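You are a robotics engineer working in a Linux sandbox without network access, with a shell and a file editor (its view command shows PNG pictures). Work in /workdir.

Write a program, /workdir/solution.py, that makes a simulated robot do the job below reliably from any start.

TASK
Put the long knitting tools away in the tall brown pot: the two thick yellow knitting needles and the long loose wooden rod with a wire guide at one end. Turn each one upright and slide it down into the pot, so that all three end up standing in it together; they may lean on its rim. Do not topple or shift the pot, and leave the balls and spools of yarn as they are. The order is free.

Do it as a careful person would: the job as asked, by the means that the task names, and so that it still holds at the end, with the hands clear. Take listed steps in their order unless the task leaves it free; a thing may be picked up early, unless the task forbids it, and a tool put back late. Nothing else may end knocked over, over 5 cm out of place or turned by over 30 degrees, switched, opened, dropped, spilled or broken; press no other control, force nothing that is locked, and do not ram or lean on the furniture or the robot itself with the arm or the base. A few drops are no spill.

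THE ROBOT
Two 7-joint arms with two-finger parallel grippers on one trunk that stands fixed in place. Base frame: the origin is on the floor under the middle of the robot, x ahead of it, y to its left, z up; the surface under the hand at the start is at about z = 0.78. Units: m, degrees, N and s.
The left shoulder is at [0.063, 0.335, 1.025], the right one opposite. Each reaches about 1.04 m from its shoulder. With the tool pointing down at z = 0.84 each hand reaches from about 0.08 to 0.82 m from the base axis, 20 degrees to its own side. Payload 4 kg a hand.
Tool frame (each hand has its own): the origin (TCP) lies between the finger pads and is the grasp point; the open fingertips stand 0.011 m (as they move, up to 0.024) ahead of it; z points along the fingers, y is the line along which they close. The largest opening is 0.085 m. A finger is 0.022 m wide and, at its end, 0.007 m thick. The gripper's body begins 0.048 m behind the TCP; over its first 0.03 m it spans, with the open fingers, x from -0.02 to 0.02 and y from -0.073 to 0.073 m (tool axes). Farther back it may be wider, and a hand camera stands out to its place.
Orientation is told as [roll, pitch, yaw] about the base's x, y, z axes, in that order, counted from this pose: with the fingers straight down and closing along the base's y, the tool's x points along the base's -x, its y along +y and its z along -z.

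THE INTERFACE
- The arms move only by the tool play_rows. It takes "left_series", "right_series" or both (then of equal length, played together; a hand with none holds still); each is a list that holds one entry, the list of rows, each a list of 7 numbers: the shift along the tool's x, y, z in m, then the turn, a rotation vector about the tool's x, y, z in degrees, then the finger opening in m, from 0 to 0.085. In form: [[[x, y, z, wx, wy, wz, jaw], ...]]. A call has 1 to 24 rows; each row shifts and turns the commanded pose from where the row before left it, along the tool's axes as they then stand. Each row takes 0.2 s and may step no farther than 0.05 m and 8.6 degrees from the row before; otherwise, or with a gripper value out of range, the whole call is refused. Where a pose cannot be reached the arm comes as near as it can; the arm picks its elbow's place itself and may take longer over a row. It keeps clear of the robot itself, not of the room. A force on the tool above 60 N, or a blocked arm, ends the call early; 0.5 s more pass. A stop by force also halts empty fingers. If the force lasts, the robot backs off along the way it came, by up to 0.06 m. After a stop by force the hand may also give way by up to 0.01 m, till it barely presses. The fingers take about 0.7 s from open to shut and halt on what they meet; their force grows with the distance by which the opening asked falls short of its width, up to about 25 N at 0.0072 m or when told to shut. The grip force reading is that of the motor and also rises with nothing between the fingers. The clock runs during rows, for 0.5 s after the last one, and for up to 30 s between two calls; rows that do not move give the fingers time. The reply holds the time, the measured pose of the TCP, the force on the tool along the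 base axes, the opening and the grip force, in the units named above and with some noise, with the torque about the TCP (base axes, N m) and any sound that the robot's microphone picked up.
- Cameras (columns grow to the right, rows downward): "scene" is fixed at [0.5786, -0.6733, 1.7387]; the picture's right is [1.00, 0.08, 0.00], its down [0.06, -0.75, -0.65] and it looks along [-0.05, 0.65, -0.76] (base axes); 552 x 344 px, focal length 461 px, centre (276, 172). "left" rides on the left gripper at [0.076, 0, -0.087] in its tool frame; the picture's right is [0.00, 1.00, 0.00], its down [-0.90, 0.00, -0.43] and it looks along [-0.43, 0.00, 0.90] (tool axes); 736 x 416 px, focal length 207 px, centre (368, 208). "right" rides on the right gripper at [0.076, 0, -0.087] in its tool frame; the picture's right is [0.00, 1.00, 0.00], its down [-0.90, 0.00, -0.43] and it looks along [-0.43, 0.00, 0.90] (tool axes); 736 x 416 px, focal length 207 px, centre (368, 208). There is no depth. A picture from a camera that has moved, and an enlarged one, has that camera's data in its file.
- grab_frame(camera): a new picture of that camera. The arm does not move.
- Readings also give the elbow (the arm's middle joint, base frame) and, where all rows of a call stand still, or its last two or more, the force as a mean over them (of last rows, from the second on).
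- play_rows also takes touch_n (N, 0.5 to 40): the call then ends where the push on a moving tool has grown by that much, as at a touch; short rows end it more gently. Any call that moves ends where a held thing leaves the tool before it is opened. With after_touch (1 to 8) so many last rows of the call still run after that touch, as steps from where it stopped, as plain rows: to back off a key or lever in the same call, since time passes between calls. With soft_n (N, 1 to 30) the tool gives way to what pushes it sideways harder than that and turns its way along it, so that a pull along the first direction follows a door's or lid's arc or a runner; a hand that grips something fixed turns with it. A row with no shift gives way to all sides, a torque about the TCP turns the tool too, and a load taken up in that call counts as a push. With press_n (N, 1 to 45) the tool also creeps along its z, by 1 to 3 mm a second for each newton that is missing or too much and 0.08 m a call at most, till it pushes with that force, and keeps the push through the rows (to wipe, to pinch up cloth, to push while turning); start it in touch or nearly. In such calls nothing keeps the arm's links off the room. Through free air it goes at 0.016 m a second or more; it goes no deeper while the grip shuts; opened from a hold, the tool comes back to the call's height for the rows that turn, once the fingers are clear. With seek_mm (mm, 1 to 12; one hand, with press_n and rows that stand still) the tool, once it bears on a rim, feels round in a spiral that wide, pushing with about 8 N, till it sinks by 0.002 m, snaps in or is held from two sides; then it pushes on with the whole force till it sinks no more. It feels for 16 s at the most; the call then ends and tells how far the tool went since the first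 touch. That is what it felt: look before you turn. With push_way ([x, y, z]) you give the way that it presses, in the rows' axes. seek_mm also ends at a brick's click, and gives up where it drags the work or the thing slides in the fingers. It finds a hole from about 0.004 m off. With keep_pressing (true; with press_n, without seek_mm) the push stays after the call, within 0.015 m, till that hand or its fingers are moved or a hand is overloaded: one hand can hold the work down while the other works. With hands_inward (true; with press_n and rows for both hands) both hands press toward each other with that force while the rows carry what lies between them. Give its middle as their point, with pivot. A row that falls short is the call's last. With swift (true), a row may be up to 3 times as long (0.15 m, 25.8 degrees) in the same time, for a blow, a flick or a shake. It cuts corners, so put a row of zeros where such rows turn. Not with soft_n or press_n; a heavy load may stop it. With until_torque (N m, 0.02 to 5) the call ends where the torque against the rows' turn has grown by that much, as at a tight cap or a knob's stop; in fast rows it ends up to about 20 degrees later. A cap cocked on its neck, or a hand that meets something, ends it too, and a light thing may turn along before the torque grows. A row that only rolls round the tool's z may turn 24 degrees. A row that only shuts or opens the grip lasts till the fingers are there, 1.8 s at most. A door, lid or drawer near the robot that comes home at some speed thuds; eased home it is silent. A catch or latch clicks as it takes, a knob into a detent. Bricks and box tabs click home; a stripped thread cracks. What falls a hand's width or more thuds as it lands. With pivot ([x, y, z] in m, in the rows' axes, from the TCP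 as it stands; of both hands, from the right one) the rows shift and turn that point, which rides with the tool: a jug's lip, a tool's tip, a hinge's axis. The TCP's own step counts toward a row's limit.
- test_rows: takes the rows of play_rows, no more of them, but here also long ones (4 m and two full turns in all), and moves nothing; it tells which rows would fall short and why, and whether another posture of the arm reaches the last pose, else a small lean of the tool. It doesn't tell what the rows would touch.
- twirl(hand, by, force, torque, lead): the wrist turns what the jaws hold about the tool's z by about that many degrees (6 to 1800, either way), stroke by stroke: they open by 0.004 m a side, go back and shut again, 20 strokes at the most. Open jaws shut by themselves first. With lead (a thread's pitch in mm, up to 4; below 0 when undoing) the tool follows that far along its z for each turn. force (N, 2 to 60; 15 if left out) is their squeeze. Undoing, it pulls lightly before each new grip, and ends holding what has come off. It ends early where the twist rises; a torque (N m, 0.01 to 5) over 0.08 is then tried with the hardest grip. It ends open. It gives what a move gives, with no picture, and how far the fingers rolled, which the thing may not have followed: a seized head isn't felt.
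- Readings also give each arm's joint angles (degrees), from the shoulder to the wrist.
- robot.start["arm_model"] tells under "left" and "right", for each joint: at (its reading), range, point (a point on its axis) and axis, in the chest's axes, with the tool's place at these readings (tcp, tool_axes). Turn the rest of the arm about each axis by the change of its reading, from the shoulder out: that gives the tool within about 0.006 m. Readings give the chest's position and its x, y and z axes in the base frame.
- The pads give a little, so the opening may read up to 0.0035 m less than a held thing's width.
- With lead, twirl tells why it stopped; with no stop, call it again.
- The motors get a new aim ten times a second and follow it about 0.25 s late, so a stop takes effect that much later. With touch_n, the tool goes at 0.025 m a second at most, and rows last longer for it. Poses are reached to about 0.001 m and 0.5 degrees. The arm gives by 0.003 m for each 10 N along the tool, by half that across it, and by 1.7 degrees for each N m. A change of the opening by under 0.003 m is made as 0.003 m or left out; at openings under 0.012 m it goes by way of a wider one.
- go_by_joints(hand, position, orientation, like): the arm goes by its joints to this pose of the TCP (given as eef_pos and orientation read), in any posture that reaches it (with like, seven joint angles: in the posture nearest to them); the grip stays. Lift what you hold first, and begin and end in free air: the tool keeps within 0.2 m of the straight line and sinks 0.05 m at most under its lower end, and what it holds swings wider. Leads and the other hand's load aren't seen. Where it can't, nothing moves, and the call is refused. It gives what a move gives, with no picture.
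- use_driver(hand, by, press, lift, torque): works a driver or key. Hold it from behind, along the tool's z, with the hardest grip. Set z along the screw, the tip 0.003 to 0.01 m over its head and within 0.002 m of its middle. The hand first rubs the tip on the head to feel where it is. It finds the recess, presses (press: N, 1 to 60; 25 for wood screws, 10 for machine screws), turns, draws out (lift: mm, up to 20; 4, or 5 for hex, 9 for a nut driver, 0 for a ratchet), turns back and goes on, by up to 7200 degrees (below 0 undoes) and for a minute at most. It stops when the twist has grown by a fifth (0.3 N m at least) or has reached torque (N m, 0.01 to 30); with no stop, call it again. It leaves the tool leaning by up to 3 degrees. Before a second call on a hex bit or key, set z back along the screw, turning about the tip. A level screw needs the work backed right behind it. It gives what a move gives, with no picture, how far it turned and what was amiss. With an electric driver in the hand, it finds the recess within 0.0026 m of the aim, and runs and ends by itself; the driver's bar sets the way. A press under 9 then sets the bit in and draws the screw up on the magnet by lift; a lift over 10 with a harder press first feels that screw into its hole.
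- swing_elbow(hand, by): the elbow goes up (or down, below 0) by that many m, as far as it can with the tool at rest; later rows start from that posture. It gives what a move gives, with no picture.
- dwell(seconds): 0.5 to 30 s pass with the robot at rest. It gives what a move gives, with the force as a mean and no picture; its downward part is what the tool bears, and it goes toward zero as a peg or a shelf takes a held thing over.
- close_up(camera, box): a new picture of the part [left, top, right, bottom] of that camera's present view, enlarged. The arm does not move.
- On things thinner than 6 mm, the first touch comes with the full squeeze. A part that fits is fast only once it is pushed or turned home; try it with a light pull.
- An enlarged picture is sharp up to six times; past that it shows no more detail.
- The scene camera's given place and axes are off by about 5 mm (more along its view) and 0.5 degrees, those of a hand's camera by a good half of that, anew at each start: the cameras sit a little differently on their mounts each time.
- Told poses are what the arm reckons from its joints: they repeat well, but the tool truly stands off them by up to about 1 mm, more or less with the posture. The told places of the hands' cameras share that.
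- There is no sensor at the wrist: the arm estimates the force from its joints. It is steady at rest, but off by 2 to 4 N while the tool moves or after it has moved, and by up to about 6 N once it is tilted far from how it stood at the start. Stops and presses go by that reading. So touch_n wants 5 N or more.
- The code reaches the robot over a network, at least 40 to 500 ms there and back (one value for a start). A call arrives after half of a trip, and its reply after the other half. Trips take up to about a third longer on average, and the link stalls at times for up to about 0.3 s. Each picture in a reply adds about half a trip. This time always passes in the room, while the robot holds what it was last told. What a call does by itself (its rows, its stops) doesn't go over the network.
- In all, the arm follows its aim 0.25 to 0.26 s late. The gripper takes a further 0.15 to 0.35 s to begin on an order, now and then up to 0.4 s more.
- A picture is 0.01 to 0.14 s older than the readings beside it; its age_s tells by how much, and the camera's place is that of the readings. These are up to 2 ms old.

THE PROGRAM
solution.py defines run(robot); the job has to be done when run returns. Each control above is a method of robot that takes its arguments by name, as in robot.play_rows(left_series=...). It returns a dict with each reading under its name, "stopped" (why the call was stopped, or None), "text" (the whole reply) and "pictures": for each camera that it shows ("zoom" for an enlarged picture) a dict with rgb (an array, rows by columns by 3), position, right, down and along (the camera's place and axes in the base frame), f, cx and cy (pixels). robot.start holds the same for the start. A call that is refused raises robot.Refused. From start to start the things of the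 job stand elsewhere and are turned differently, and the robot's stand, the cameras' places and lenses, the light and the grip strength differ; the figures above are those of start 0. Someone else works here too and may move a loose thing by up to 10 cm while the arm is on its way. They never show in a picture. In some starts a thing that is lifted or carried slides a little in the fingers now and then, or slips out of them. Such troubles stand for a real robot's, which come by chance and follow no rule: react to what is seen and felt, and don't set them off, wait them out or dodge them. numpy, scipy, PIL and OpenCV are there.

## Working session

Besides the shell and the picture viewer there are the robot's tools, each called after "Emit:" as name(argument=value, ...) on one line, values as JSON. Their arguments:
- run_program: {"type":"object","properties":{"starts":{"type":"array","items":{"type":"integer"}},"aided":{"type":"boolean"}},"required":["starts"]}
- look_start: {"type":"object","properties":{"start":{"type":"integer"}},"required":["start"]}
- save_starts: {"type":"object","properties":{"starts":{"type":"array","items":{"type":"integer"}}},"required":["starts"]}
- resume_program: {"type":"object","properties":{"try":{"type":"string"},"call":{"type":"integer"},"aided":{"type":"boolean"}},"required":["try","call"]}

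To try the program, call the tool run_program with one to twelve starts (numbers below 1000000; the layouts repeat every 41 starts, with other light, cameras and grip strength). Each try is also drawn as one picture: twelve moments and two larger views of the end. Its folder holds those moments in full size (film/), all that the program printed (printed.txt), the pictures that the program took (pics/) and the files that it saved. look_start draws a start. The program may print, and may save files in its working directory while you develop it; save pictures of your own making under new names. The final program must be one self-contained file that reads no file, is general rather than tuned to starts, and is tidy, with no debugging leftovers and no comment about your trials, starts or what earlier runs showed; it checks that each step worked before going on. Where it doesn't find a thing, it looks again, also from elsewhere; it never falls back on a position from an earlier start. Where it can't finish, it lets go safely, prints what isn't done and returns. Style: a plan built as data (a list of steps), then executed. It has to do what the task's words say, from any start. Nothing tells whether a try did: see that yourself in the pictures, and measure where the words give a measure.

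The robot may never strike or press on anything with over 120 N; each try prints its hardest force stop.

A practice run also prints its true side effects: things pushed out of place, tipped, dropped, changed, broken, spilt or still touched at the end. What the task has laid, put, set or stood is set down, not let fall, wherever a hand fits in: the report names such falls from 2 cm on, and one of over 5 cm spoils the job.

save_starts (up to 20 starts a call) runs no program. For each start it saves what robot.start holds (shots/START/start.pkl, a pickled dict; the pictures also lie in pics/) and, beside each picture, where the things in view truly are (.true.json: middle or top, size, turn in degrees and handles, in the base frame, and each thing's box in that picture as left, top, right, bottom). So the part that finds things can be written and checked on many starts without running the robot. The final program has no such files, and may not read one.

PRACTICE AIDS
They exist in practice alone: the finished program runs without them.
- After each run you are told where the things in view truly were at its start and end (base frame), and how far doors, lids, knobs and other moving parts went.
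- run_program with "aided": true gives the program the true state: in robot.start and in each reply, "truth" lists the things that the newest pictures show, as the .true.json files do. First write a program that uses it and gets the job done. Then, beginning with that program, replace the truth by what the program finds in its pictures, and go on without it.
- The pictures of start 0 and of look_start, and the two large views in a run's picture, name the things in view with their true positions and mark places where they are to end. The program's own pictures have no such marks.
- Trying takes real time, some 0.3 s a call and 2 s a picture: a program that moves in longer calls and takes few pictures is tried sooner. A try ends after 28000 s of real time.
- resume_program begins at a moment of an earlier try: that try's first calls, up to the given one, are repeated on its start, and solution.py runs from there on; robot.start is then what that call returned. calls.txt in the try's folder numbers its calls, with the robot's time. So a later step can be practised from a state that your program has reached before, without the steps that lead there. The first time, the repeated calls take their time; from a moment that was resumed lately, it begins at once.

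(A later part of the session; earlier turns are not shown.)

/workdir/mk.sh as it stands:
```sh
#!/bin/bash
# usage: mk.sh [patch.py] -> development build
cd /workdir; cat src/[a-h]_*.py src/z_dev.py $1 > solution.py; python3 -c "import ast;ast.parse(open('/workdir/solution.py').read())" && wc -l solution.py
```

```bash
cd /workdir && cat src/g_plan.py src/f_body.py
```

```text
# ---------------------------------------------------------------- choosing grasps and ways into the pot

@dataclass(eq=False)
class Grasp:
    stick: Stick
    position: np.ndarray
    axes: np.ndarray
    style: tuple  # tilt, side and hold, as held_as takes them
    low: bool  # the fingertips have to come down to the surface
    cost: float
    hand: str = None
    postures: np.ndarray = None  # from which the approach can begin


def held_as(kind, tilt, side, hold, depth):
    """A tool in the hand's frame. The hand tilts towards its foot, with the camera on that side or the other."""
    axis = -np.array([side * np.cos(np.radians(tilt)), 0, np.sin(np.radians(tilt))])
    top = depth * UP + hold * axis
    return Stick(kind, top - kind.length * axis, top)


def stood(load, axes, foot, towards):
    """The poses, least turned from the given axes, that put the load's foot at a place and point it at another."""
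    now, wanted = axes @ load.axis, unit(towards - foot)
    swing = np.cross(now, wanted)
    turns = Rotation.from_rotvec(unit(swing) * np.arctan2(norm(swing), wanted @ now)[..., None]).as_matrix()
    return foot - turns @ axes @ load.foot, turns @ axes


def withdrawn(load, position, axes, distance):
    """The hand's place after backing away from a tool that it has let go."""
    return position - distance * axes @ frame(load.axis, UP)[:, 0]


def upright_ways(body, hand, load):
    """Postures that hold the load upright over the pot and can lower it, as trails of postures with their costs."""
    arm = body.arms[hand]
    axes = frame(UP, heading(np.arange(0, 360, 15))) @ frame(load.axis, UP).T
    hover = body.pot + (POT_RIM + HOVER) * UP - axes @ load.foot
    index, q = arm.postures(hover, axes, body.joints(hand))
    if not len(q):
        return np.zeros((0, 1, 7)), np.zeros(0)
    hover, axes = hover[index], axes[index]
    bottom = hover - (POT_RIM + HOVER - POT_FLOOR) * UP
    places = [*np.linspace(hover, bottom, 7)[1:], *(withdrawn(load, bottom, axes, d) for d in (0.04, 0.08))]
    trails, smooth = arm.follow(q, [(place, axes) for place in places])
    gap = body.obstacles(hand, TABLE + 0.05, other_arm=False).arm_gaps(arm, trails, hand_spheres(0.04)).min((1, 2))
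    usable = smooth & (gap > 0.012)
    return trails[usable], (arm.strain(trails).max(1) + 30 * lack(gap, 0.04))[usable]


def grasp_options(stick, things, arms):
    """Grasps on a lying tool that keep the fingers off the things around it, if need be a little off its middle."""
    kind, options = stick.kind, []
    lowest, around = min(stick.foot[2], stick.top[2]) - kind.radius, Obstacles([things], 0.0, 0.016)
    floor, tool = lowest if lowest < TABLE + 0.02 else TABLE + 0.01, hand_spheres(kind.opening)
    at_tips = FINGERTIP - 0.002 - kind.radius / 2
    depths, asides = np.array(list(itertools.product((0.008, 0.013, 0.0165, at_tips), (0, -0.006, 0.006)))).T
    low, fees = depths == at_tips, 50 * depths + 150 * lack(FINGERTIP - depths, 0.01) + 70 * np.abs(asides)
    for lying, tilt, side, roll, hold in itertools.product([stick] if kind.guide else [stick, stick.reversed()], TILTS,
                                                           (1, -1), (0, -12, 12, -24, 24, -36, 36), kind.holds):
        load = held_as(kind, tilt, side, hold, 0.0)
        axes = frame(lying.axis, turn(lying.axis, roll) @ -UP) @ frame(load.axis, UP).T
        places = lying.top - axes @ load.top - np.outer(depths, axes[:, 2]) + np.outer(asides, axes[:, 1])
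        height = (carried(tool, places, axes)[..., 2] - tool[:, 3]).min(1) - floor
        able = np.flatnonzero(height > np.where(low, -0.0005, 0.004))
        if not len(able) or not any(arm.may_reach(places[-1], axes) for arm in arms):
            continue
        approach = places[able] - np.multiply.outer((0, 0.015, 0.035, 0.06), axes[:, 2])[:, None]
        gap, steepness = around.gaps(carried(tool, approach, axes)).min((0, 2, 3)), -axes[2, 2]
        costs = (fees + 80 * lack(height, 0.009) + low * (0.6 + 6 * (1 - steepness)))[able]
        costs += np.where(gap > 0, 80 * lack(gap, 0.016) + 150 * lack(gap, 0.003), np.inf)
        if np.isfinite(costs.min()):
            best = able[costs.argmin()]
            cost = (costs.min() + 1.5 * (lying is not stick) - 0.1 * side + abs(roll) / 120
                    + 3 * abs(hold - np.median(kind.holds)) + 3 * lack(steepness, 0.6))
            options.append(Grasp(lying, places[best], axes, (tilt, side, hold), low[best], cost))
    return options


def approach_costs(body, hand, grasps, sidestep):
    """Postures for the start of these grasps' approaches: which grasp each is for, the posture, and its cost."""
    arm, now, tool = body.arms[hand], body.joints(hand), hand_spheres(OPEN)
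    ends, axes = np.array([grasp.position for grasp in grasps]), np.array([grasp.axes for grasp in grasps])
    starts = ends - 0.14 * axes[..., 2]
    lowest = (carried(tool, starts, axes)[..., 2] - tool[:, 3]).min(1) - sidestep * np.abs(axes[:, 2, 1])
    starts += lack(lowest, CLUTTER + 0.04)[:, None] * UP
    index, q = arm.postures(starts, axes, now)
    if not len(q):
        return []
    starts, ends, axes = starts[index], ends[index], axes[index]
    places = [starts + side * sidestep * axes[..., 1] for side in (-1, 0, 1, 0) if sidestep]
    places += [*np.linspace(starts, ends - NEAR * axes[..., 2], 4)[1:], *(ends + z * UP for z in (0, 0.06, 0.12, 0.18))]
    trails, smooth = arm.follow(q, [(place, axes) for place in places])
    gap = body.obstacles(hand, TABLE - 0.05, other_arm=False).arm_gaps(arm, trails, tool).min((1, 2))
    costs = arm.strain(trails).max(1) + norm(q - now) / 300 + 40 * lack(gap, 0.04)
    return [(grasps[index[i]], q[i], costs[i]) for i in np.flatnonzero(smooth & (gap > 0.015))]


def best_grasp(body, near_hand, stick, things, failed, sidestep):
    """The handiest grasp on a lying tool from which it can also be stood in the pot, or None.
    `things` are spheres; `sidestep` is the room for pictures that is wanted where the approach begins."""
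    things = np.vstack([*things, body.pot_spheres(), *(standing.spheres() for standing in body.standing)])
    common, found = grasp_options(stick, things, body.arms.values()), []
    for hand in sorted(HANDS, key=lambda hand: hand != near_hand):
        @functools.cache
        def ahead(tilt, side, hold):
            return upright_ways(body, hand, held_as(stick.kind, tilt, side, hold, 0.013))[1].min(initial=np.inf)

        arm = body.arms[hand]
        options = [replace(grasp, hand=hand) for grasp in common if arm.may_reach(grasp.position, grasp.axes)]
        for grasp in options:
            grasp.cost += near_hand == other(hand)
            grasp.cost += 1.5 * sum(bad.hand == hand and norm(grasp.position - bad.position) < 0.025 for bad in failed)
        options.sort(key=lambda grasp: grasp.cost)
        for first in range(0, len(options), 40):
            if found and options[first].cost > found[0][2] - 0.3:
                break
            for grasp, q, cost in approach_costs(body, hand, options[first:first + 40], sidestep):
                if not found or grasp.cost + cost < found[0][2] + 0.5:
                    total = grasp.cost + cost + ahead(*grasp.style)
                    found = sorted(found + [(grasp, q, total)] * bool(np.isfinite(total)), key=lambda way: way[2])
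    if not found:
        return None
    best = found[0][0]
    LOG("grasp", best.hand, best.style, "low" * int(best.low), "down", round(-best.axes[2, 2], 2), "own", round(best.cost, 2), "total", round(found[0][2], 2), found[0][1])  # DEV
    best.postures = np.array([q for grasp, q, _ in found if grasp is best])
    return best


def hindrance_for(body, kinds, grasps):
    """A function that tells how much tools that lean in given directions hinder the arms that are still to make
    these grasps and to bring these kinds."""
    sides, reaching = [np.zeros((1, 3))], [np.zeros((0, 4))]
    for kind, hand in itertools.product(set(kinds), HANDS):
        trails, _ = upright_ways(body, hand, held_as(kind, 0 if kind is ROD else 25, 1, np.median(kind.holds), 0.013))
        sides += [-unit(level(body.arms[hand].forward(trails[:, 0])[1][..., 2]))] if len(trails) else []
    for grasp in grasps:
        arm = body.arms[grasp.hand]
        (trail,), _ = arm.follow(grasp.postures[0], [(grasp.position, grasp.axes)])
        reaching += list(arm.spheres(trail, hand_spheres(OPEN)))
    arms = Obstacles([np.vstack(reaching)], 0.0)

    def hindrance(leans):
        tops = np.pad(body.pot + (POT_RIM + 0.18) * UP + 0.11 * unit(leans), ((0, 0), (0, 1)))
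        facing_hands = np.mean(np.clip(unit(leans) @ np.vstack(sides).T + 0.3, 0, 1) ** 2, 1)
        return facing_hands + 4 * lack(arms.gaps(tops).min(1), 0.07)

    return hindrance


def way_in(body, hand, hindrance):
    """Where the held tool's foot is to stand, where it is to pass the mouth and where it is to lean, counted from
    the pot's axis, or None. It leaves room for the work that comes later."""
    arm, load, (_, axes) = body.arms[hand], body.load[hand], body.pose(hand)
    kind = load.kind
    spots = sheet((0, 0, 0), heading(0), heading(90), 0.03, 0.03, 0.004).reshape(-1, 3)
    spots = spots[norm(spots) < POT_INNER - kind.knob - 0.008]
    feet, mouths = np.repeat(spots, len(spots), 0) + POT_FLOOR * UP, np.tile(spots, (len(spots), 1)) + POT_RIM * UP
    lines = body.pot + np.linspace(feet, feet + 2.2 * (mouths - feet), 40)
    room = np.min([POT_INNER - norm(level(feet)), POT_INNER - 0.006 - norm(level(mouths)),
                   *(stick.distance(lines).min(0) - stick.kind.radius for stick in body.standing)], 0) - kind.knob
    falls = -unit(level(feet))  # a tool comes to rest on the side opposite its foot
    apart = np.min([np.ones(len(feet)), *(norm(falls - unit(level(stick.axis))) for stick in body.standing)], 0)
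    merit = (np.minimum(room, 0.014) - 0.08 * norm(level(mouths)) - 0.025 * hindrance(falls)
             + 0.3 * np.minimum(apart, 0.7) * norm(level(feet)))
    cells = np.round(np.hstack([feet, mouths]) / 0.012)[np.argsort(-merit)]
    chosen = np.argsort(-merit)[np.sort(np.unique(cells, axis=0, return_index=True)[1])[:40]]

    ring = (POT_INNER - kind.radius - 0.007) * heading(np.arange(0, 360, 20)) + POT_RIM * UP
    line, rest, share = np.array(list(itertools.product(chosen, range(len(ring)), (1, 2)))).T
    feet, mouths, room, merit = feet[line], mouths[line], room[line], merit[line]
    rests = mouths + (ring[rest] - mouths) / share[:, None]
    rises = [feet + s * (mouths - feet) for s in (1.1, 0.9, 0.7, 0.5, 0.3, 0.15, 0.0)]
    poses = [stood(load, axes, body.pot + foot, body.pot + foot + mouths - feet) for foot in rises]
    poses += [stood(load, axes, body.pot + feet, body.pot + mouths + s * (rests - mouths)) for s in (0.35, 0.7, 1.0)]
    load_gap = np.full(len(feet), 0.005)
    if body.standing:
        sticks = Obstacles([stick.spheres(0.003) for stick in body.standing], 0.0, 0.005)
        load_gap = np.min([sticks.gaps(carried(load.spheres(0.012), *pose)).min((1, 2)) for pose in poses[4:]], 0)
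    lean = level(rests - feet)
    merit = merit + 1.5 * load_gap + 0.25 * np.sum(lean * falls[line], 1) - 0.015 * hindrance(lean)
    poses += [(withdrawn(load, *poses[-1], d), poses[-1][1]) for d in (0.03, 0.06, 0.09)]

    best = np.argsort(-merit)[:300]
    trails, smooth = arm.follow(np.tile(body.joints(hand), (len(best), 1)), [(p[best], r[best]) for p, r in poses])
    around = body.obstacles(hand, TABLE + 0.03, other_arm=False)
    gap = around.arm_gaps(arm, trails[:, 3:], hand_spheres(kind.opening)).min((1, 2))
    total = merit[best] + 0.6 * np.minimum(gap, 0.022) - 0.003 * arm.strain(trails).max(1)
    total[~smooth | (gap < 0.004) | (room[best] < 0.001)] = -np.inf
    if np.isinf(total.max()):
        return None
    pick = best[np.argmax(total)]
    LOG("way in", feet[pick], mouths[pick], rests[pick], "room", room[pick], load_gap[pick], gap[np.argmax(total)])  # DEV
    return feet[pick], mouths[pick], rests[pick]


# ---------------------------------------------------------------- moving and looking

class Body:
    """The robot, with what it knows of its own state and of the things around it."""

    def __init__(self, robot):
        self.robot, self.now = robot, robot.start
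        self.arms = {hand: Arm(robot.start, hand) for hand in HANDS}
        self.jaw = {hand: OPEN for hand in HANDS}
        self.load = {hand: None for hand in HANDS}
        self.calibration = Calibration()
        self.pot, self.standing = None, []
        self.slipped = []  # the kinds of the tools that were lost, and may have dropped into the pot
        self.reserved = {hand: [] for hand in HANDS}  # the room that an arm is about to need

    def pose(self, hand):
        turned = Rotation.from_euler("xyz", self.now[hand + "_orientation"], degrees=True).as_matrix()
        return np.array(self.now[hand + "_eef_pos"]), turned @ TOOL_AT_REST

    def joints(self, hand):
        return np.array(self.now[hand + "_joint angles"])

    def width(self, hand):
        return self.now[hand + "_width"]

    def tool_spheres(self, hand):
        spheres, load = hand_spheres(self.width(hand)), self.load[hand]
        return spheres if load is None else np.vstack([spheres, load.spheres(0.012)])

    def arm_spheres(self, hand, tool_spheres):
        arm = self.arms[hand]
        links = arm.spheres(self.joints(hand), tool_spheres)[0, :arm.UPPER + arm.FORE]
        column = [(*(arm.shoulder - drop * UP), 0.058) for drop in (0.07, 0.14, 0.21)]
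        return np.vstack([links, column, carried(tool_spheres, *self.pose(hand))])

    def pot_spheres(self):
        wall = (POT_OUTER + POT_INNER) / 2 * heading(np.arange(0, 360, 6))
        return np.array([(*(self.pot + spot + z * UP), 0.002) for spot in wall
                         for z in between([TABLE], [POT_RIM - 0.002], 0.006)[:, 0]])

    def obstacles(self, hand, floor=CLUTTER, other_arm=True):
        """All that this hand's arm has to keep away from: the rest of the robot, and the pot with what is in it."""
        robot, pot = [[(0.0, 0.0, z, 0.05) for z in np.arange(TABLE, 1.9, 0.03)]], [np.zeros((0, 4))]
        if other_arm:
            robot += [self.arm_spheres(other(hand), self.tool_spheres(other(hand))) + (0, 0, 0, 0.02),
                      *self.reserved[other(hand)]]
        if self.pot is not None:
            pot += [self.pot_spheres()] + [stick.spheres(0.004) for stick in self.standing]
            if self.slipped:
                pot.append([(*(self.pot + (POT_RIM + 0.12) * UP), 0.12)])
        return Obstacles([np.vstack(robot), np.vstack(pot)], floor if self.pot is not None else POT_RIM + 0.1)

    def _took(self, hand, reply):
        """Takes in a reply and checks that a held tool is still there."""
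        self.now = reply
        load = self.load[hand]
        if load is not None and self.width(hand) < load.kind.radius:
            self.load[hand] = None
            self.slipped.append(load.kind)
            raise Setback(f"the {load.kind.name} slipped out of the {hand} hand")
        return reply["stopped"]

    def play(self, hand, poses, **options):
        """Leads the tool through poses by rows; returns why it was stopped, if it was."""
        trail = [self.pose(hand), *poses]
        rows = [[*(r0.T @ (p1 - p0)), *Rotation.from_matrix(r0.T @ r1).as_rotvec(degrees=True), self.jaw[hand]]
                for (p0, r0), (p1, r1) in zip(trail, trail[1:])]
        for first in range(0, len(rows), 24):
            series = {hand + "_series": [np.array(rows[first:first + 24]).tolist()]}
            stopped = self._took(hand, self.robot.play_rows(**series, **options))
            if stopped:
                return stopped
        return None

    def move(self, hand, position, axes, step=0.03):
        """A straight move that has to arrive."""
        stopped = self.play(hand, poses_between(self.pose(hand), (position, axes), step))
        if stopped or norm(self.pose(hand)[0] - position) > 0.008:
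            raise Setback(f"the {hand} hand did not arrive ({stopped or 'it fell short'})")

    def feel(self, hand, position, axes, step):
        """A straight move that ends at a touch; returns the distance that is left."""
        self.play(hand, poses_between(self.pose(hand), (position, axes), step), touch_n=6)
        return norm(self.pose(hand)[0] - position)

    def grip(self, hand, opening):
        self.jaw[hand] = opening
        self.play(hand, [self.pose(hand)] * 2)

    def gap_function(self, hand):
        arm, around, tool = self.arms[hand], self.obstacles(hand), self.tool_spheres(hand)
        return lambda q: around.arm_gaps(arm, q, tool)

    def travel(self, hand, goals):
        """Goes through free air to the first of these postures that has a clear way; returns its index."""
        arm, gaps_of = self.arms[hand], self.gap_function(hand)
        for index, goal in enumerate(goals[:6]):
            way = joint_way(arm, self.joints(hand), goal, gaps_of)
            if way is not None:
                for a, b in zip([self.joints(hand), *way], way):
                    pieces = np.linspace(a, b, int(np.abs(b - a).max() / 50) + 2)
                    for begin, end in zip(pieces, pieces[1:]):
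                        self._piece(hand, begin, end)
                return index
        raise Setback(f"no clear way for the {hand} arm")

    def _piece(self, hand, begin, end):
        """A straight piece in joint space; one that the robot refuses is made in halves, or by rows if it is short."""
        (position,), (axes,), (places,), _ = self.arms[hand].forward(end)
        with warnings.catch_warnings(action="ignore"):
            orientation = Rotation.from_matrix(axes @ TOOL_AT_REST).as_euler("xyz", degrees=True)
        try:
            self._took(hand, self.robot.go_by_joints(hand=hand, position=position.tolist(),
                                                     orientation=orientation.tolist(), like=end.tolist()))
        except self.robot.Refused:
            print("REFUSED", hand, begin, end)  # DEV
            if np.abs(end - begin).max() > 7:
                self._piece(hand, begin, (begin + end) / 2)
                self._piece(hand, (begin + end) / 2, end)
            else:
                self.move(hand, position, axes)
        elbow_miss = norm(self.now[hand + "_elbow"] - places[3])
        LOG("elbow miss", elbow_miss, self.joints(hand) - end) if elbow_miss > 0.03 else 0  # DEV
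        if self.now["stopped"] or elbow_miss > 0.15:
            raise Setback(f"the {hand} arm did not arrive ({self.now['stopped'] or 'it took another posture'})")

    def view_of(self, picture, hand):
        body = np.vstack([self.arm_spheres(h, hand_spheres(self.width(h))) for h in HANDS])
        view = View(picture, hand, self.calibration.mounts[hand], body)
        view.pot = self.pot
        RECORD(view, body)  # DEV
        return view

    def picture(self, hand, targets=None):
        """A new picture; with target points, an enlarged one of the part that shows them."""
        if targets is None:
            return self.view_of(self.robot.grab_frame(camera=hand)["pictures"][hand], hand)
        lens, (position, axes) = self.robot.start["pictures"][hand], self.pose(hand)
        size = np.array(np.shape(lens["rgb"])[1::-1])
        slopes = in_camera((targets - position) @ axes, self.calibration.mounts[hand])
        pixels = np.clip(slopes * lens["f"] + (lens["cx"], lens["cy"]), 0, size)
        half = size / 2 * np.clip(np.max(np.ptp(pixels, axis=0) / size) + 0.03, 0.3, 1)
        middle = np.clip((pixels.min(0) + pixels.max(0)) / 2, half, size - half)
        box = np.round([*(middle - half), *(middle + half)]).astype(int).tolist()
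        return self.view_of(self.robot.close_up(camera=hand, box=box)["pictures"]["zoom"], hand)

    def pictures_in_a_row(self, hand, way, targets=None):
        """Three pictures, from the present place and from either side of it; the middle one is taken last."""
        position, axes = self.pose(hand)
        views = []
        for side in (-1, 1, 0):
            self.move(hand, position + side * STEREO * way, axes, step=0.045)
            self.play(hand, [self.pose(hand)])
            views.append(self.picture(hand, targets))
        return [views[0], views[2], views[1]]

    def aim(self, hand, eyes, targets, costs, sidestep=0.0):
        """Takes the hand's camera to the handiest of these places from which it sees the target points, with room
        for a step to either side."""
        arm, now, gaps_of = self.arms[hand], self.joints(hand), self.gap_function(hand)
        eyes, centre = np.reshape(eyes, (-1, 3)), np.mean(targets, 0)
        own = hand_spheres(self.width(hand))
        others = self.arm_spheres(other(hand), hand_spheres(self.width(other(hand))))
        poses, fees = [], []
        for eye, cost in zip(eyes, np.broadcast_to(costs, len(eyes))):
            rays = unit(targets - eye)
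            hidden = np.mean(range_to_spheres(eye, rays, others) < norm(targets - eye))
            for roll in range(0, 360, 45):
                lens = frame(centre - eye, UP + 0.01 * heading(0)) @ turn(UP, roll) @ turn((0, 1, 0), -10)
                axes = lens @ turn((0, 1, 0), CAMERA_PITCH)
                local = rays @ lens
                shown = ((np.abs(local[:, 0]) < 0.95 * local[:, 2]) & (np.abs(local[:, 1]) < 1.6 * local[:, 2])
                         & np.isinf(range_to_spheres(CAMERA_PLACE, rays @ axes, own)))
                poses.append((eye - axes @ CAMERA_PLACE, axes))
                fees.append(cost + 5 * (1 - shown.mean() + hidden))
        positions, axes = map(np.array, zip(*poses))
        index, q = arm.postures(positions, axes, now)
        if not len(q):
            raise Setback(f"no place for the {hand} camera")
        gap = gaps_of(q).min(1)
        cost = np.array(fees)[index] + arm.strain(q) + norm(q - now) / 200 - 8 * gap + 100 * lack(gap, 0.06)
        best = np.argsort(cost)[:150]
        positions, axes = positions[index[best]], axes[index[best]]
        aside = sidestep * unit(np.cross(UP, centre - positions))
        trails, smooth = arm.follow(q[best], [(positions + side * aside, axes) for side in (-1, 0, 1)])
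        self.travel(hand, q[best][smooth & (gaps_of(trails).min((1, 2)) > 0.025)][::2])
        self._took(hand, self.robot.dwell(seconds=0.5))


def other(hand):
    return HANDS[hand == "left"]
```

```bash
cd /workdir && cat src/h_job.py; cat pf1.py pfa.py
```

```text
# ---------------------------------------------------------------- the job

class Job:
    """The steps of the work. Each checks its outcome and raises Setback if that is not as it should be."""

    def __init__(self, robot):
        self.body = Body(robot)
        self.lying, self.things, self.failed = [], [], []
        self.overview, self.first_seen = [], []  # the last survey's pictures, and the tools as they lay then
        self.counted = dict.fromkeys(KINDS, 0)  # the most of each kind that were seen in the pot together
        self.looks = self.searches = 0
        self.target = self.grasp = self.lifted = self.entry = None

    def missing(self):
        """The kinds of the tools that were not put into the pot."""
        return [kind for kind in KINDS for _ in range(kind.count - len(of_kind(kind, self.body.standing)))]

    def unseen(self):
        """The kinds of the tools that were put into the pot, but not seen there."""
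        return [kind for kind in KINDS for _ in of_kind(kind, self.body.standing)[self.counted[kind]:]]

    @property
    def hand(self):
        return self.grasp.hand

    def held(self):
        return self.body.load[self.hand].moved(*self.body.pose(self.hand))

    def hold(self, stick):
        self.body.load[self.hand] = stick.seen_from(*self.body.pose(self.hand))

    # ---- looking

    def learn_from(self, views):
        calibration = self.body.calibration
        if len(calibration.known) < 14:
            for view in views:
                calibration.add(view)
            calibration.solve()

    def locate_pot(self, views, anywhere=False):
        body = self.body
        pot = find_pot(views, None if anywhere else body.pot)
        if pot is None:
            raise Setback("the pot was not found")
        if body.pot is not None:
            body.standing = [stick.moved(pot - body.pot) for stick in body.standing]
        body.pot = pot
        for view in views:
            view.pot = pot
        LOG("pot", pot)  # DEV

    def count_standing(self, views, held=()):
        """Looks in the pot for the tools that may have got there; one that is hidden there keeps its old place."""
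        body, standing = self.body, []
        for kind in KINDS:
            hidden, elsewhere = of_kind(kind, body.standing), of_kind(kind, [*self.lying, *held])
            wanted = min(len(hidden) + body.slipped.count(kind), kind.count - len(elsewhere))
            seen = find_standing(views, kind, wanted, [*held, *standing], hidden, body.pot) if wanted else []
            for stick in seen[:len(hidden)]:
                hidden.remove(min(hidden, key=stick.offset))
            self.counted[kind] = max(self.counted[kind], len(seen))
            standing += (seen + hidden)[:wanted]
        body.standing = standing
        LOG("standing", *(SHOW(stick) for stick in standing), list(self.counted.values()))  # DEV

    def over_pot(self, *rings):
        """Points on rings round the pot's axis, each given by its height over the rim and its radius."""
        spokes = heading(np.arange(0, 360, 90))
        return np.vstack([self.body.pot + (POT_RIM + height) * UP + radius * spokes for height, radius in rings])

    def pot_pictures(self, hand, height):
        """Three pictures of the pot and of what is over it, up to a height."""
        way = unit(np.cross(UP, self.body.pot - self.body.pose(hand)[0]))
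        return self.body.pictures_in_a_row(hand, way, self.over_pot((-0.02, 0.13), (height, 0.1)))

    def face_pot(self, hand, height, eye_height, avoided):
        """Brings a camera to the pot's side, if it can so that it does not look along the avoided directions."""
        self.looks += 1
        sides = heading(np.arange(0, 360, 20) + 7 * self.looks)
        eyes = np.vstack([scale * (0.25 * sides + eye_height * UP) + POT_RIM * UP for scale in (1, 1.24)])
        costs = np.repeat((0, 0.3), len(sides)) + np.tile(2 * np.sum((unit(level(avoided)) @ sides.T) ** 4, 0), 2)
        targets = self.over_pot((0, 0.06), (0.1, 0.08), (height, 0.05))
        self.body.aim(hand, self.body.pot + eyes, targets, costs, STEREO)

    def side_pictures(self, hand, earlier):
        """Pictures of the pot from a new side, and from so low that the tools show against the room."""
        self.face_pot(hand, 0.2, 0.07, [view.position - self.body.pot for view in earlier])
        return self.pot_pictures(hand, 0.22)

    def bench_pictures(self):
        """Looks over the bench with both hands, from other places each time."""
        body, views = self.body, []
        jitter = 0.06 * min(self.looks, 1) * heading(137 * self.looks)
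        self.looks += 1
        for hand, side in zip(HANDS, (1, -1)):
            for eye, middle in (((0.72, 0.2, 1.2), (0.82, 0, 0.8)), ((0.48, 0.28, 1.28), (0.45, -0.03, 0.85))):
                eyes = np.multiply(eye, (1, side, 1)) + jitter + np.outer((0, 0.06, 0.12), (0, side, 0.7))
                area = sheet(np.multiply(middle, (1, side, 1)), heading(0), heading(90), 0.22, 0.22, 0.109)
                with contextlib.suppress(Setback):
                    body.aim(hand, eyes, area.reshape(-1, 3), (0, 0.3, 0.6))
                views.append(body.picture(hand))
        return views

    def look_about(self, kind):
        """Looks on the bench for the tools of a kind that were not seen in the pot."""
        body, wanted = self.body, kind.count - self.counted[kind]
        found = find_lying(self.overview, kind, wanted, self.lying + body.standing) if wanted else []
        self.lying += [footed(self.overview, stick) for stick in found]
        for stick in of_kind(kind, body.standing)[kind.count - len(found):]:
            body.standing.remove(stick)

    def survey(self):
        """Finds the pot, the tools that lie about and those that stand in it. The rod is looked for first, so that
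        it is not taken for a needle."""
        body, first, views = self.body, not self.looks, []
        self.lying, self.things, self.grasp = [], [], None
        if first:
            views = [body.view_of(body.robot.start["pictures"][hand], hand) for hand in HANDS]
            body.pot = find_pot(views)
        self.overview = views = views + self.bench_pictures()
        self.learn_from(views)
        self.locate_pot(views, anywhere=True)
        self.look_about(ROD)
        if not first:
            self.count_standing(views + self.side_pictures(HANDS[int(body.pot[1] > 0)], views[-1:]))
        self.look_about(NEEDLE)
        self.first_seen = list(self.lying)
        LOG("lying", *(SHOW(stick) for stick in self.lying))  # DEV
        self.searches = self.searches + 1 if len(self.lying) < len(self.missing()) else 0
        if self.searches and (self.searches < 3 or not self.lying):
            raise Setback("not all of the tools were found")
        body.slipped.clear()

    def park(self, hand):
        """Takes a hand out to its own side."""
        now = self.body.joints(hand)
        goal = np.array([*PARKED, np.clip(now[6], -140, 140)])
        if np.abs(goal - now).max() > 8:
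            self.body.travel(hand, [goal])

    # ---- taking a tool

    def choose(self, kind):
        """Picks the uppermost of the lying tools of a kind, and a hand for it."""
        def burden(stick):
            return sum(stick.lies_under(lying) for lying in self.lying if lying is not stick), -stick.middle[2]

        self.plan_grasp(min(of_kind(kind, self.lying), key=burden), None, STEREO)

    def plan_grasp(self, stick, near_hand, sidestep):
        things = [*self.things, *(lying.spheres(0.004) for lying in self.lying if lying is not stick)]
        grasp = best_grasp(self.body, near_hand, stick, things, self.failed, sidestep)
        if grasp is None:
            raise Setback(f"no grasp on the {stick.kind.name} was found")
        self.target, self.grasp = stick, grasp

    def look_closely(self):
        """Measures the chosen tool and what lies around it, and settles the grasp."""
        body = self.body
        for _ in range(3):
            old, kind, hand = self.target, self.target.kind, self.hand
            self.park(other(hand))
            body.travel(hand, self.grasp.postures)
            views = body.pictures_in_a_row(hand, self.grasp.axes[:, 1])
            self.learn_from(views[::2])
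            alike = of_kind(kind, self.lying)
            rest = [stick for stick in self.lying if stick.kind is not kind] + body.standing
            found = find_lying(views, kind, len(alike), rest, alike, (old.middle, heading(0), heading(90), 0.33, 0.33))
            new = self.renew(views, alike, found).get(old)
            LOG("close", *(SHOW(stick) for stick in found))  # DEV
            if new is None:
                raise Setback(f"the {kind.name} is no longer where it was")
            surface = surface_near(views, self.grasp.position, self.lying)
            raised = surface[:, 2] > TABLE + 0.022
            self.things = [np.pad(surface[raised], ((0, 0), (0, 1)))]
            self.lying[self.lying.index(new)] = new = rested(new, surface[~raised])
            self.plan_grasp(new, hand, 0.0)
            around = self.grasp.position + 0.04 * heading(np.arange(0, 360, 60))
            if views[1].sees(around).mean() > 0.8 and norm(self.grasp.position - views[1].position) < 0.36:
                return self.park(other(self.hand))
            self.plan_grasp(new, self.hand, STEREO)
        raise Setback(f"the {kind.name} could not be seen well")

    def renew(self, views, known, found):
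        """Replaces the known tools by the nearest of those found anew."""
        renewed, used = {}, []
        for old, new in sorted(itertools.product(known, found), key=lambda pair: pair[0].offset(pair[1])):
            if old not in renewed and new not in used and old.offset(new) < 0.16:
                used.append(new)
                others = sorted(self.first_seen, key=new.offset)[1:]
                renewed[old] = footed(views, fitted(views + self.overview, new, others).towards(old.axis), 0.55)
        self.lying = [renewed.get(stick, stick) for stick in self.lying]
        return renewed

    def take(self):
        """Comes close, checks that the tool is still there, feels its way down and shuts the fingers."""
        body, grasp, hand = self.body, self.grasp, self.hand
        stick, kind = grasp.stick, grasp.stick.kind
        body.travel(hand, grasp.postures)
        body.jaw[hand] = kind.opening
        if body.feel(hand, grasp.position - NEAR * grasp.axes[:, 2], grasp.axes, 0.02) > 0.005:
            raise Setback(f"the {hand} hand met something on its way to the {kind.name}")
        others, views = [lying for lying in self.lying if lying is not self.target], [body.picture(hand)]
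        seen, score = placed(views, fitted(views, stick, others, 0.008), others, 0.12)
        LOG("recheck", round(score, 2), seen.foot - stick.foot, seen.top - stick.top)  # DEV
        if score < stick.least or norm(seen.middle - stick.middle) > 0.04:
            raise Setback(f"the {kind.name} has moved")
        across, error = grasp.axes[:, 1], seen.nearest(grasp.position) - stick.nearest(grasp.position)
        goal = grasp.position + np.clip(error @ across, -0.004, 0.004) * across - 0.008 * grasp.low * UP
        body.feel(hand, goal, grasp.axes, 0.004)
        LOG("left", round(error @ across, 4), body.pose(hand)[0] - grasp.position, stick.distance(body.pose(hand)[0]))  # DEV
        if stick.distance(body.pose(hand)[0]) > FINGERTIP + 0.004 * grasp.low:
            raise Setback(f"the {hand} hand met something near the {kind.name}")
        if body.now["stopped"]:
            body.move(hand, body.pose(hand)[0] + 0.002 * UP, grasp.axes)
        body.grip(hand, 0.0)
        LOG("width", body.width(hand))  # DEV
        if not kind.radius < body.width(hand) < 2 * kind.radius + 0.004:
            raise Setback(f"the fingers did not close on the {kind.name}")
        self.hold(stick.pinched(*body.pose(hand)))
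        self.lying, self.lifted = others, None

    def lift(self):
        body, hand = self.body, self.hand
        position, axes = body.pose(hand)
        spheres = carried(body.tool_spheres(hand), position, axes)
        rise = CLUTTER + 0.05 - np.min(spheres[:, 2] - spheres[:, 3])
        body.move(hand, position + 0.03 * UP, axes, step=0.008)
        body.move(hand, position + max(rise, 0.05) * UP, axes, step=0.02)
        self.lifted = body.joints(hand)

    # ---- standing it in the pot

    def carry(self):
        """Turns the tool upright and brings it over the pot."""
        body, hand = self.body, self.hand
        trails, costs = upright_ways(body, hand, body.load[hand])
        trails = trails[np.argsort(costs + norm(trails[:, 0] - body.joints(hand)) / 400)]
        trail = trails[body.travel(hand, trails[:, 0])]
        body.reserved[hand] = list(body.arms[hand].spheres(trail, hand_spheres(0.04)) + (0, 0, 0, 0.02))

    def watch(self):
        """The other hand measures the pot, what stands in it, and how the tool sits in the fingers."""
        body, hand = self.body, self.hand
        for _ in range(5):
            try:
                if self.measure_over_pot():
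                    return
                self.park(other(hand))
                self.carry()
            except Setback as trouble:
                if body.load[hand] is None:
                    raise
                print(f"Looking again: {trouble}.")
        raise Setback("the tool could not be brought over the pot")

    def measure_over_pot(self):
        """Returns whether the held tool hangs ready over the pot."""
        body, (position, axes) = self.body, self.body.pose(self.hand)
        self.face_pot(other(self.hand), 0.3, 0.19, [np.cross(UP, axes[:, 1])])
        views = self.pot_pictures(other(self.hand), position[2] - POT_RIM)
        self.locate_pot(views)
        seen = find_held(views, self.held(), position, axes, body.standing)
        if seen is None:
            raise Setback("the tool in the hand was not seen")
        LOG("held", SHOW(seen), seen.foot - self.held().foot, seen.top - self.held().top)  # DEV
        self.hold(seen)
        if any(is_gone(views, stick, [seen]) for stick in body.standing):
            self.count_standing(views, [seen])
        return norm(level(seen.foot - body.pot)) < 0.06 and seen.axis[2] > 0.96 and seen.foot[2] > POT_RIM + 0.02

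    def glance(self):
        """One more picture from the watching hand; returns how far the tool's foot has strayed from the pot since."""
        body, expected = self.body, self.held()
        position, axes = body.pose(self.hand)
        views = [body.picture(other(self.hand), self.over_pot((-0.02, 0.13), (position[2] - POT_RIM, 0.1)))]
        before = expected.foot - body.pot
        try:
            self.locate_pot(views)
        except Setback:
            return np.inf
        seen, score = placed(views, pivoted(views, expected, body.standing, axes[:, 1]), body.standing, 0.03)
        LOG("glance", round(score, 2), seen.foot - expected.foot, seen.top - expected.top)  # DEV
        if score < expected.least:
            return np.inf
        self.hold(seen.slid(expected.foot, 0))
        return norm(level(self.held().foot - body.pot - before))

    def on_the_way_in(self, height):
        """The hand's pose with the tool on its planned line, the foot at a height."""
        foot, mouth, _ = self.entry
        place = self.body.pot + foot + (mouth - foot) * (height - POT_FLOOR) / (POT_RIM - POT_FLOOR)
        return stood(self.body.load[self.hand], self.body.pose(self.hand)[1], place, place + mouth - foot)

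    def lower(self):
        """Slides the tool down to the floor of the pot; if that fails, draws it out and measures anew."""
        body, hand = self.body, self.hand
        later = self.missing()
        later.remove(self.target.kind)
        grasps = [best_grasp(body, None, stick, self.things, [], 0.0) for stick in self.lying]
        for _ in range(4):
            self.entry = way_in(body, hand, hindrance_for(body, later, filter(None, grasps)))
            if self.entry is None:
                break
            if self.slide_down():
                return
            self.draw_out()
            self.watch()
        raise Setback("no way into the pot was found")

    def draw_out(self):
        """Raises a tool that hangs in the pot or close over it."""
        (position, axes), held = self.body.pose(self.hand), self.held()
        rise = POT_RIM + HOVER - held.foot[2]
        if held.upright and rise > 0.01:
            self.body.move(self.hand, position + held.axis * rise / held.axis[2], axes, 0.015)

    def slide_down(self):
        """Returns whether the tool has come to stand on the pot's floor."""
        body, hand = self.body, self.hand
        body.move(hand, *self.on_the_way_in(POT_RIM + 0.03), step=0.015)
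        if self.glance() > 0.008:
            return False
        body.move(hand, *self.on_the_way_in(POT_RIM + 0.025), step=0.01)
        if body.feel(hand, *self.on_the_way_in(POT_RIM - 0.03), 0.01) > 0.005 or self.glance() > 0.016:
            return False
        for height, step in ((POT_RIM - 0.035, 0.005), (POT_FLOOR + 0.03, 0.01), (POT_FLOOR - 0.04, 0.003)):
            if body.feel(hand, *self.on_the_way_in(height), step) > 0.005:
                break
        LOG("down", self.held().foot - body.pot)  # DEV
        return bool(body.now["stopped"]) and self.held().foot[2] < POT_FLOOR + 0.045

    def let_go(self):
        """Leans the tool towards the rim, opens the fingers and backs away."""
        body, hand = self.body, self.hand
        self.hold(self.held().slid(self.held().at_height(POT_FLOOR), 0))
        load, foot = body.load[hand], self.held().foot + 0.002 * UP
        aims = np.linspace(self.held().at_height(POT_RIM), body.pot + self.entry[2], 8)
        body.play(hand, list(zip(*stood(load, body.pose(hand)[1], foot, aims))))
        body.standing.append(self.held())
        body.load[hand] = None
        body.grip(hand, load.kind.opening)
        position, axes = body.pose(hand)
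        body.move(hand, withdrawn(load, position, axes, 0.09), axes, step=0.01)
        body.reserved[hand] = []
        body.grip(hand, OPEN)

    def confirm(self):
        """Checks that the pot still stands and that one more tool is in it, from several sides if need be."""
        views = self.pot_pictures(other(self.hand), 0.22)
        self.locate_pot(views)
        views.append(self.body.picture(self.hand))
        self.count_standing(views)
        for hand in (self.hand, other(self.hand)):
            if self.unseen():
                views = views[-2:] + self.side_pictures(hand, views[-2:])
                self.count_standing(views)
        if self.unseen():
            raise Setback("not all that was put in is seen to stand in the pot")

    # ---- after a setback, and at the end

    def make_safe(self):
        """Lays a tool that is still held back where it was taken, and lifts the hands out of the clutter."""
        body = self.body
        body.reserved = {hand: [] for hand in HANDS}
        for hand in HANDS:
            if body.load[hand] is not None:
                self.lay_back()
            position, axes = body.pose(hand)
            at_pot = body.pot is not None and norm(position - body.pot - (POT_RIM + 0.12) * UP) < 0.15
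            if at_pot or position[2] < CLUTTER + 0.05:
                body.grip(hand, max(body.jaw[hand], NEEDLE.opening))
                back = position - 0.06 * axes[:, 2]
                body.feel(hand, back, axes, 0.01)
                body.feel(hand, level(back) + (POT_RIM + 0.32 if at_pot else CLUTTER + 0.1) * UP, axes, 0.02)
            if body.jaw[hand] < OPEN:
                body.grip(hand, OPEN)

    def lay_back(self):
        """Returns to the posture in which the tool was lifted, and feels its way down from there."""
        body, grasp, hand = self.body, self.grasp, self.hand
        position, axes = stood(body.load[hand], grasp.axes, grasp.stick.foot, grasp.stick.top)
        if self.lifted is not None:
            self.draw_out()
            with contextlib.suppress(Setback):
                self.park(other(hand))
            arm = body.arms[hand]
            above = level(position) + arm.forward(self.lifted)[0][0, 2] * UP
            body.travel(hand, [arm.solve(above, axes, self.lifted)[0][0], self.lifted])
        body.feel(hand, position + 0.002 * UP, axes, 0.01)
        body.load[hand] = None

    def clear_hands(self):
        for hand in HANDS:
            self.park(hand)


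def plan_for(job):
    """The steps for the tools that lie about. The rod comes last, since its wires would be in the needles' way;
    it also waits while one needle may still be hidden by the other."""
    needles, rods, steps = of_kind(NEEDLE, job.lying), of_kind(ROD, job.lying), []
    for stick in needles if 0 < len(needles) < job.missing().count(NEEDLE) else needles + rods:
        steps += [(job.choose, stick.kind), (job.look_closely,), (job.take,), (job.lift,), (job.carry,),
                  (job.watch,), (job.lower,), (job.let_go,), (job.confirm,)]
    return steps


def run(robot):
    job, troubles = Job(robot), (Setback, robot.Refused, ValueError, IndexError, cv2.error)
    for _ in range(12):
        try:
            job.make_safe()
            job.survey()
            for step, *arguments in plan_for(job):
                LOG("STEP", step.__name__, job.body.now["clock"])  # DEV
                step(*arguments)
        except troubles as trouble:
            print(f"Setback: {trouble}.")
            LOG("ERROR", _tb.format_exc()) if not isinstance(trouble, Setback) else 0  # DEV
            job.failed += [job.grasp] * (job.grasp is not None)
            if job.searches > 4:
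                break
        else:
            if not job.missing():
                break
    for step in (job.make_safe, job.clear_hands):
        with contextlib.suppress(*troubles):
            step()
    for kind in job.missing():
        print(f"Not done: a {kind.name} is not in the pot.")
    for kind in job.unseen():
        print(f"Not sure: a {kind.name} was stood in the pot, but was not seen there afterwards.")
    if not job.missing() and not job.unseen():
        print("All three tools stand in the pot.")
def PATCH(job):
    body = job.body
    seed = int(np.asarray(body.robot.start["pictures"]["left"]["rgb"]).astype(np.int64).sum()) % 100000
    dice = np.random.default_rng(seed)
    names = FAULTS
    fault = names[int(dice.integers(0, len(names)))]
    which = int(dice.integers(0, 3)) if WHICH is None else WHICH
    LOG("FAULT", fault, which); print("FAULT", fault, which)
    state = dict(done=False)
    def due():
        if not state['done'] and len(body.standing) == which:
            state['done'] = True; LOG("FAULT NOW", fault, body.now['clock']); return True
    def drop(hand):
        row = lambda w: [0, 0, 0, 0, 0, 0, w]
        body.robot.play_rows(**{hand + "_series": [[row(0.05)] * 4]})
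        body._took(hand, body.robot.play_rows(**{hand + "_series": [[row(0.0)] * 4]}))
    def after(name, action):
        old = getattr(job, name)
        def new(*a):
            r = old(*a)
            if due(): action()
            return r
        new.__name__ = name; setattr(job, name, new)
    shift = dice.uniform(0.04, 0.1) * heading(dice.uniform(0, 360))
    if fault == 'lift': after('lift', lambda: drop(job.hand))
    if fault == 'hover': after('carry', lambda: drop(job.hand))
    if fault == 'carry':
        old = body._piece
        def piece(hand, a, b):
            old(hand, a, b)
            if body.load[hand] is not None and due(): drop(hand)
        body._piece = piece
    if fault == 'pot':
        def act():
            body.pot = body.pot + shift; body.standing = [s.moved(shift) for s in body.standing]; LOG('shift', shift)
        after('lift', act)
    if fault == 'target':
        def act():
            job.grasp.position = job.grasp.position + shift; job.grasp.stick = job.grasp.stick.moved(shift)
            arm = body.arms[job.hand]; p, a, _, _ = arm.forward(job.grasp.postures)
            job.grasp.postures = arm.solve(p + shift, a, job.grasp.postures)[0]; LOG('shift', shift)
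        after('look_closely', act)
    if fault == 'early':
        def act():
            new = job.target.moved(shift); job.lying = [new if s is job.target else s for s in job.lying]
            job.plan_grasp(new, None, STEREO); LOG('shift', shift)
        after('choose', act)
    if fault == 'enter':
        oldg, n = job.glance, dict(k=0)
        def glance():
            r = oldg(); n['k'] += len(body.standing) == which
            if n['k'] == 2 and due(): drop(job.hand)
            return r
        job.glance = glance
FAULTS=['hover','hover','carry','lift','enter']; WHICH=None
```

```bash
cd /workdir && ./mk.sh && cp -r src src_bak7
```

```text
1836 solution.py
```

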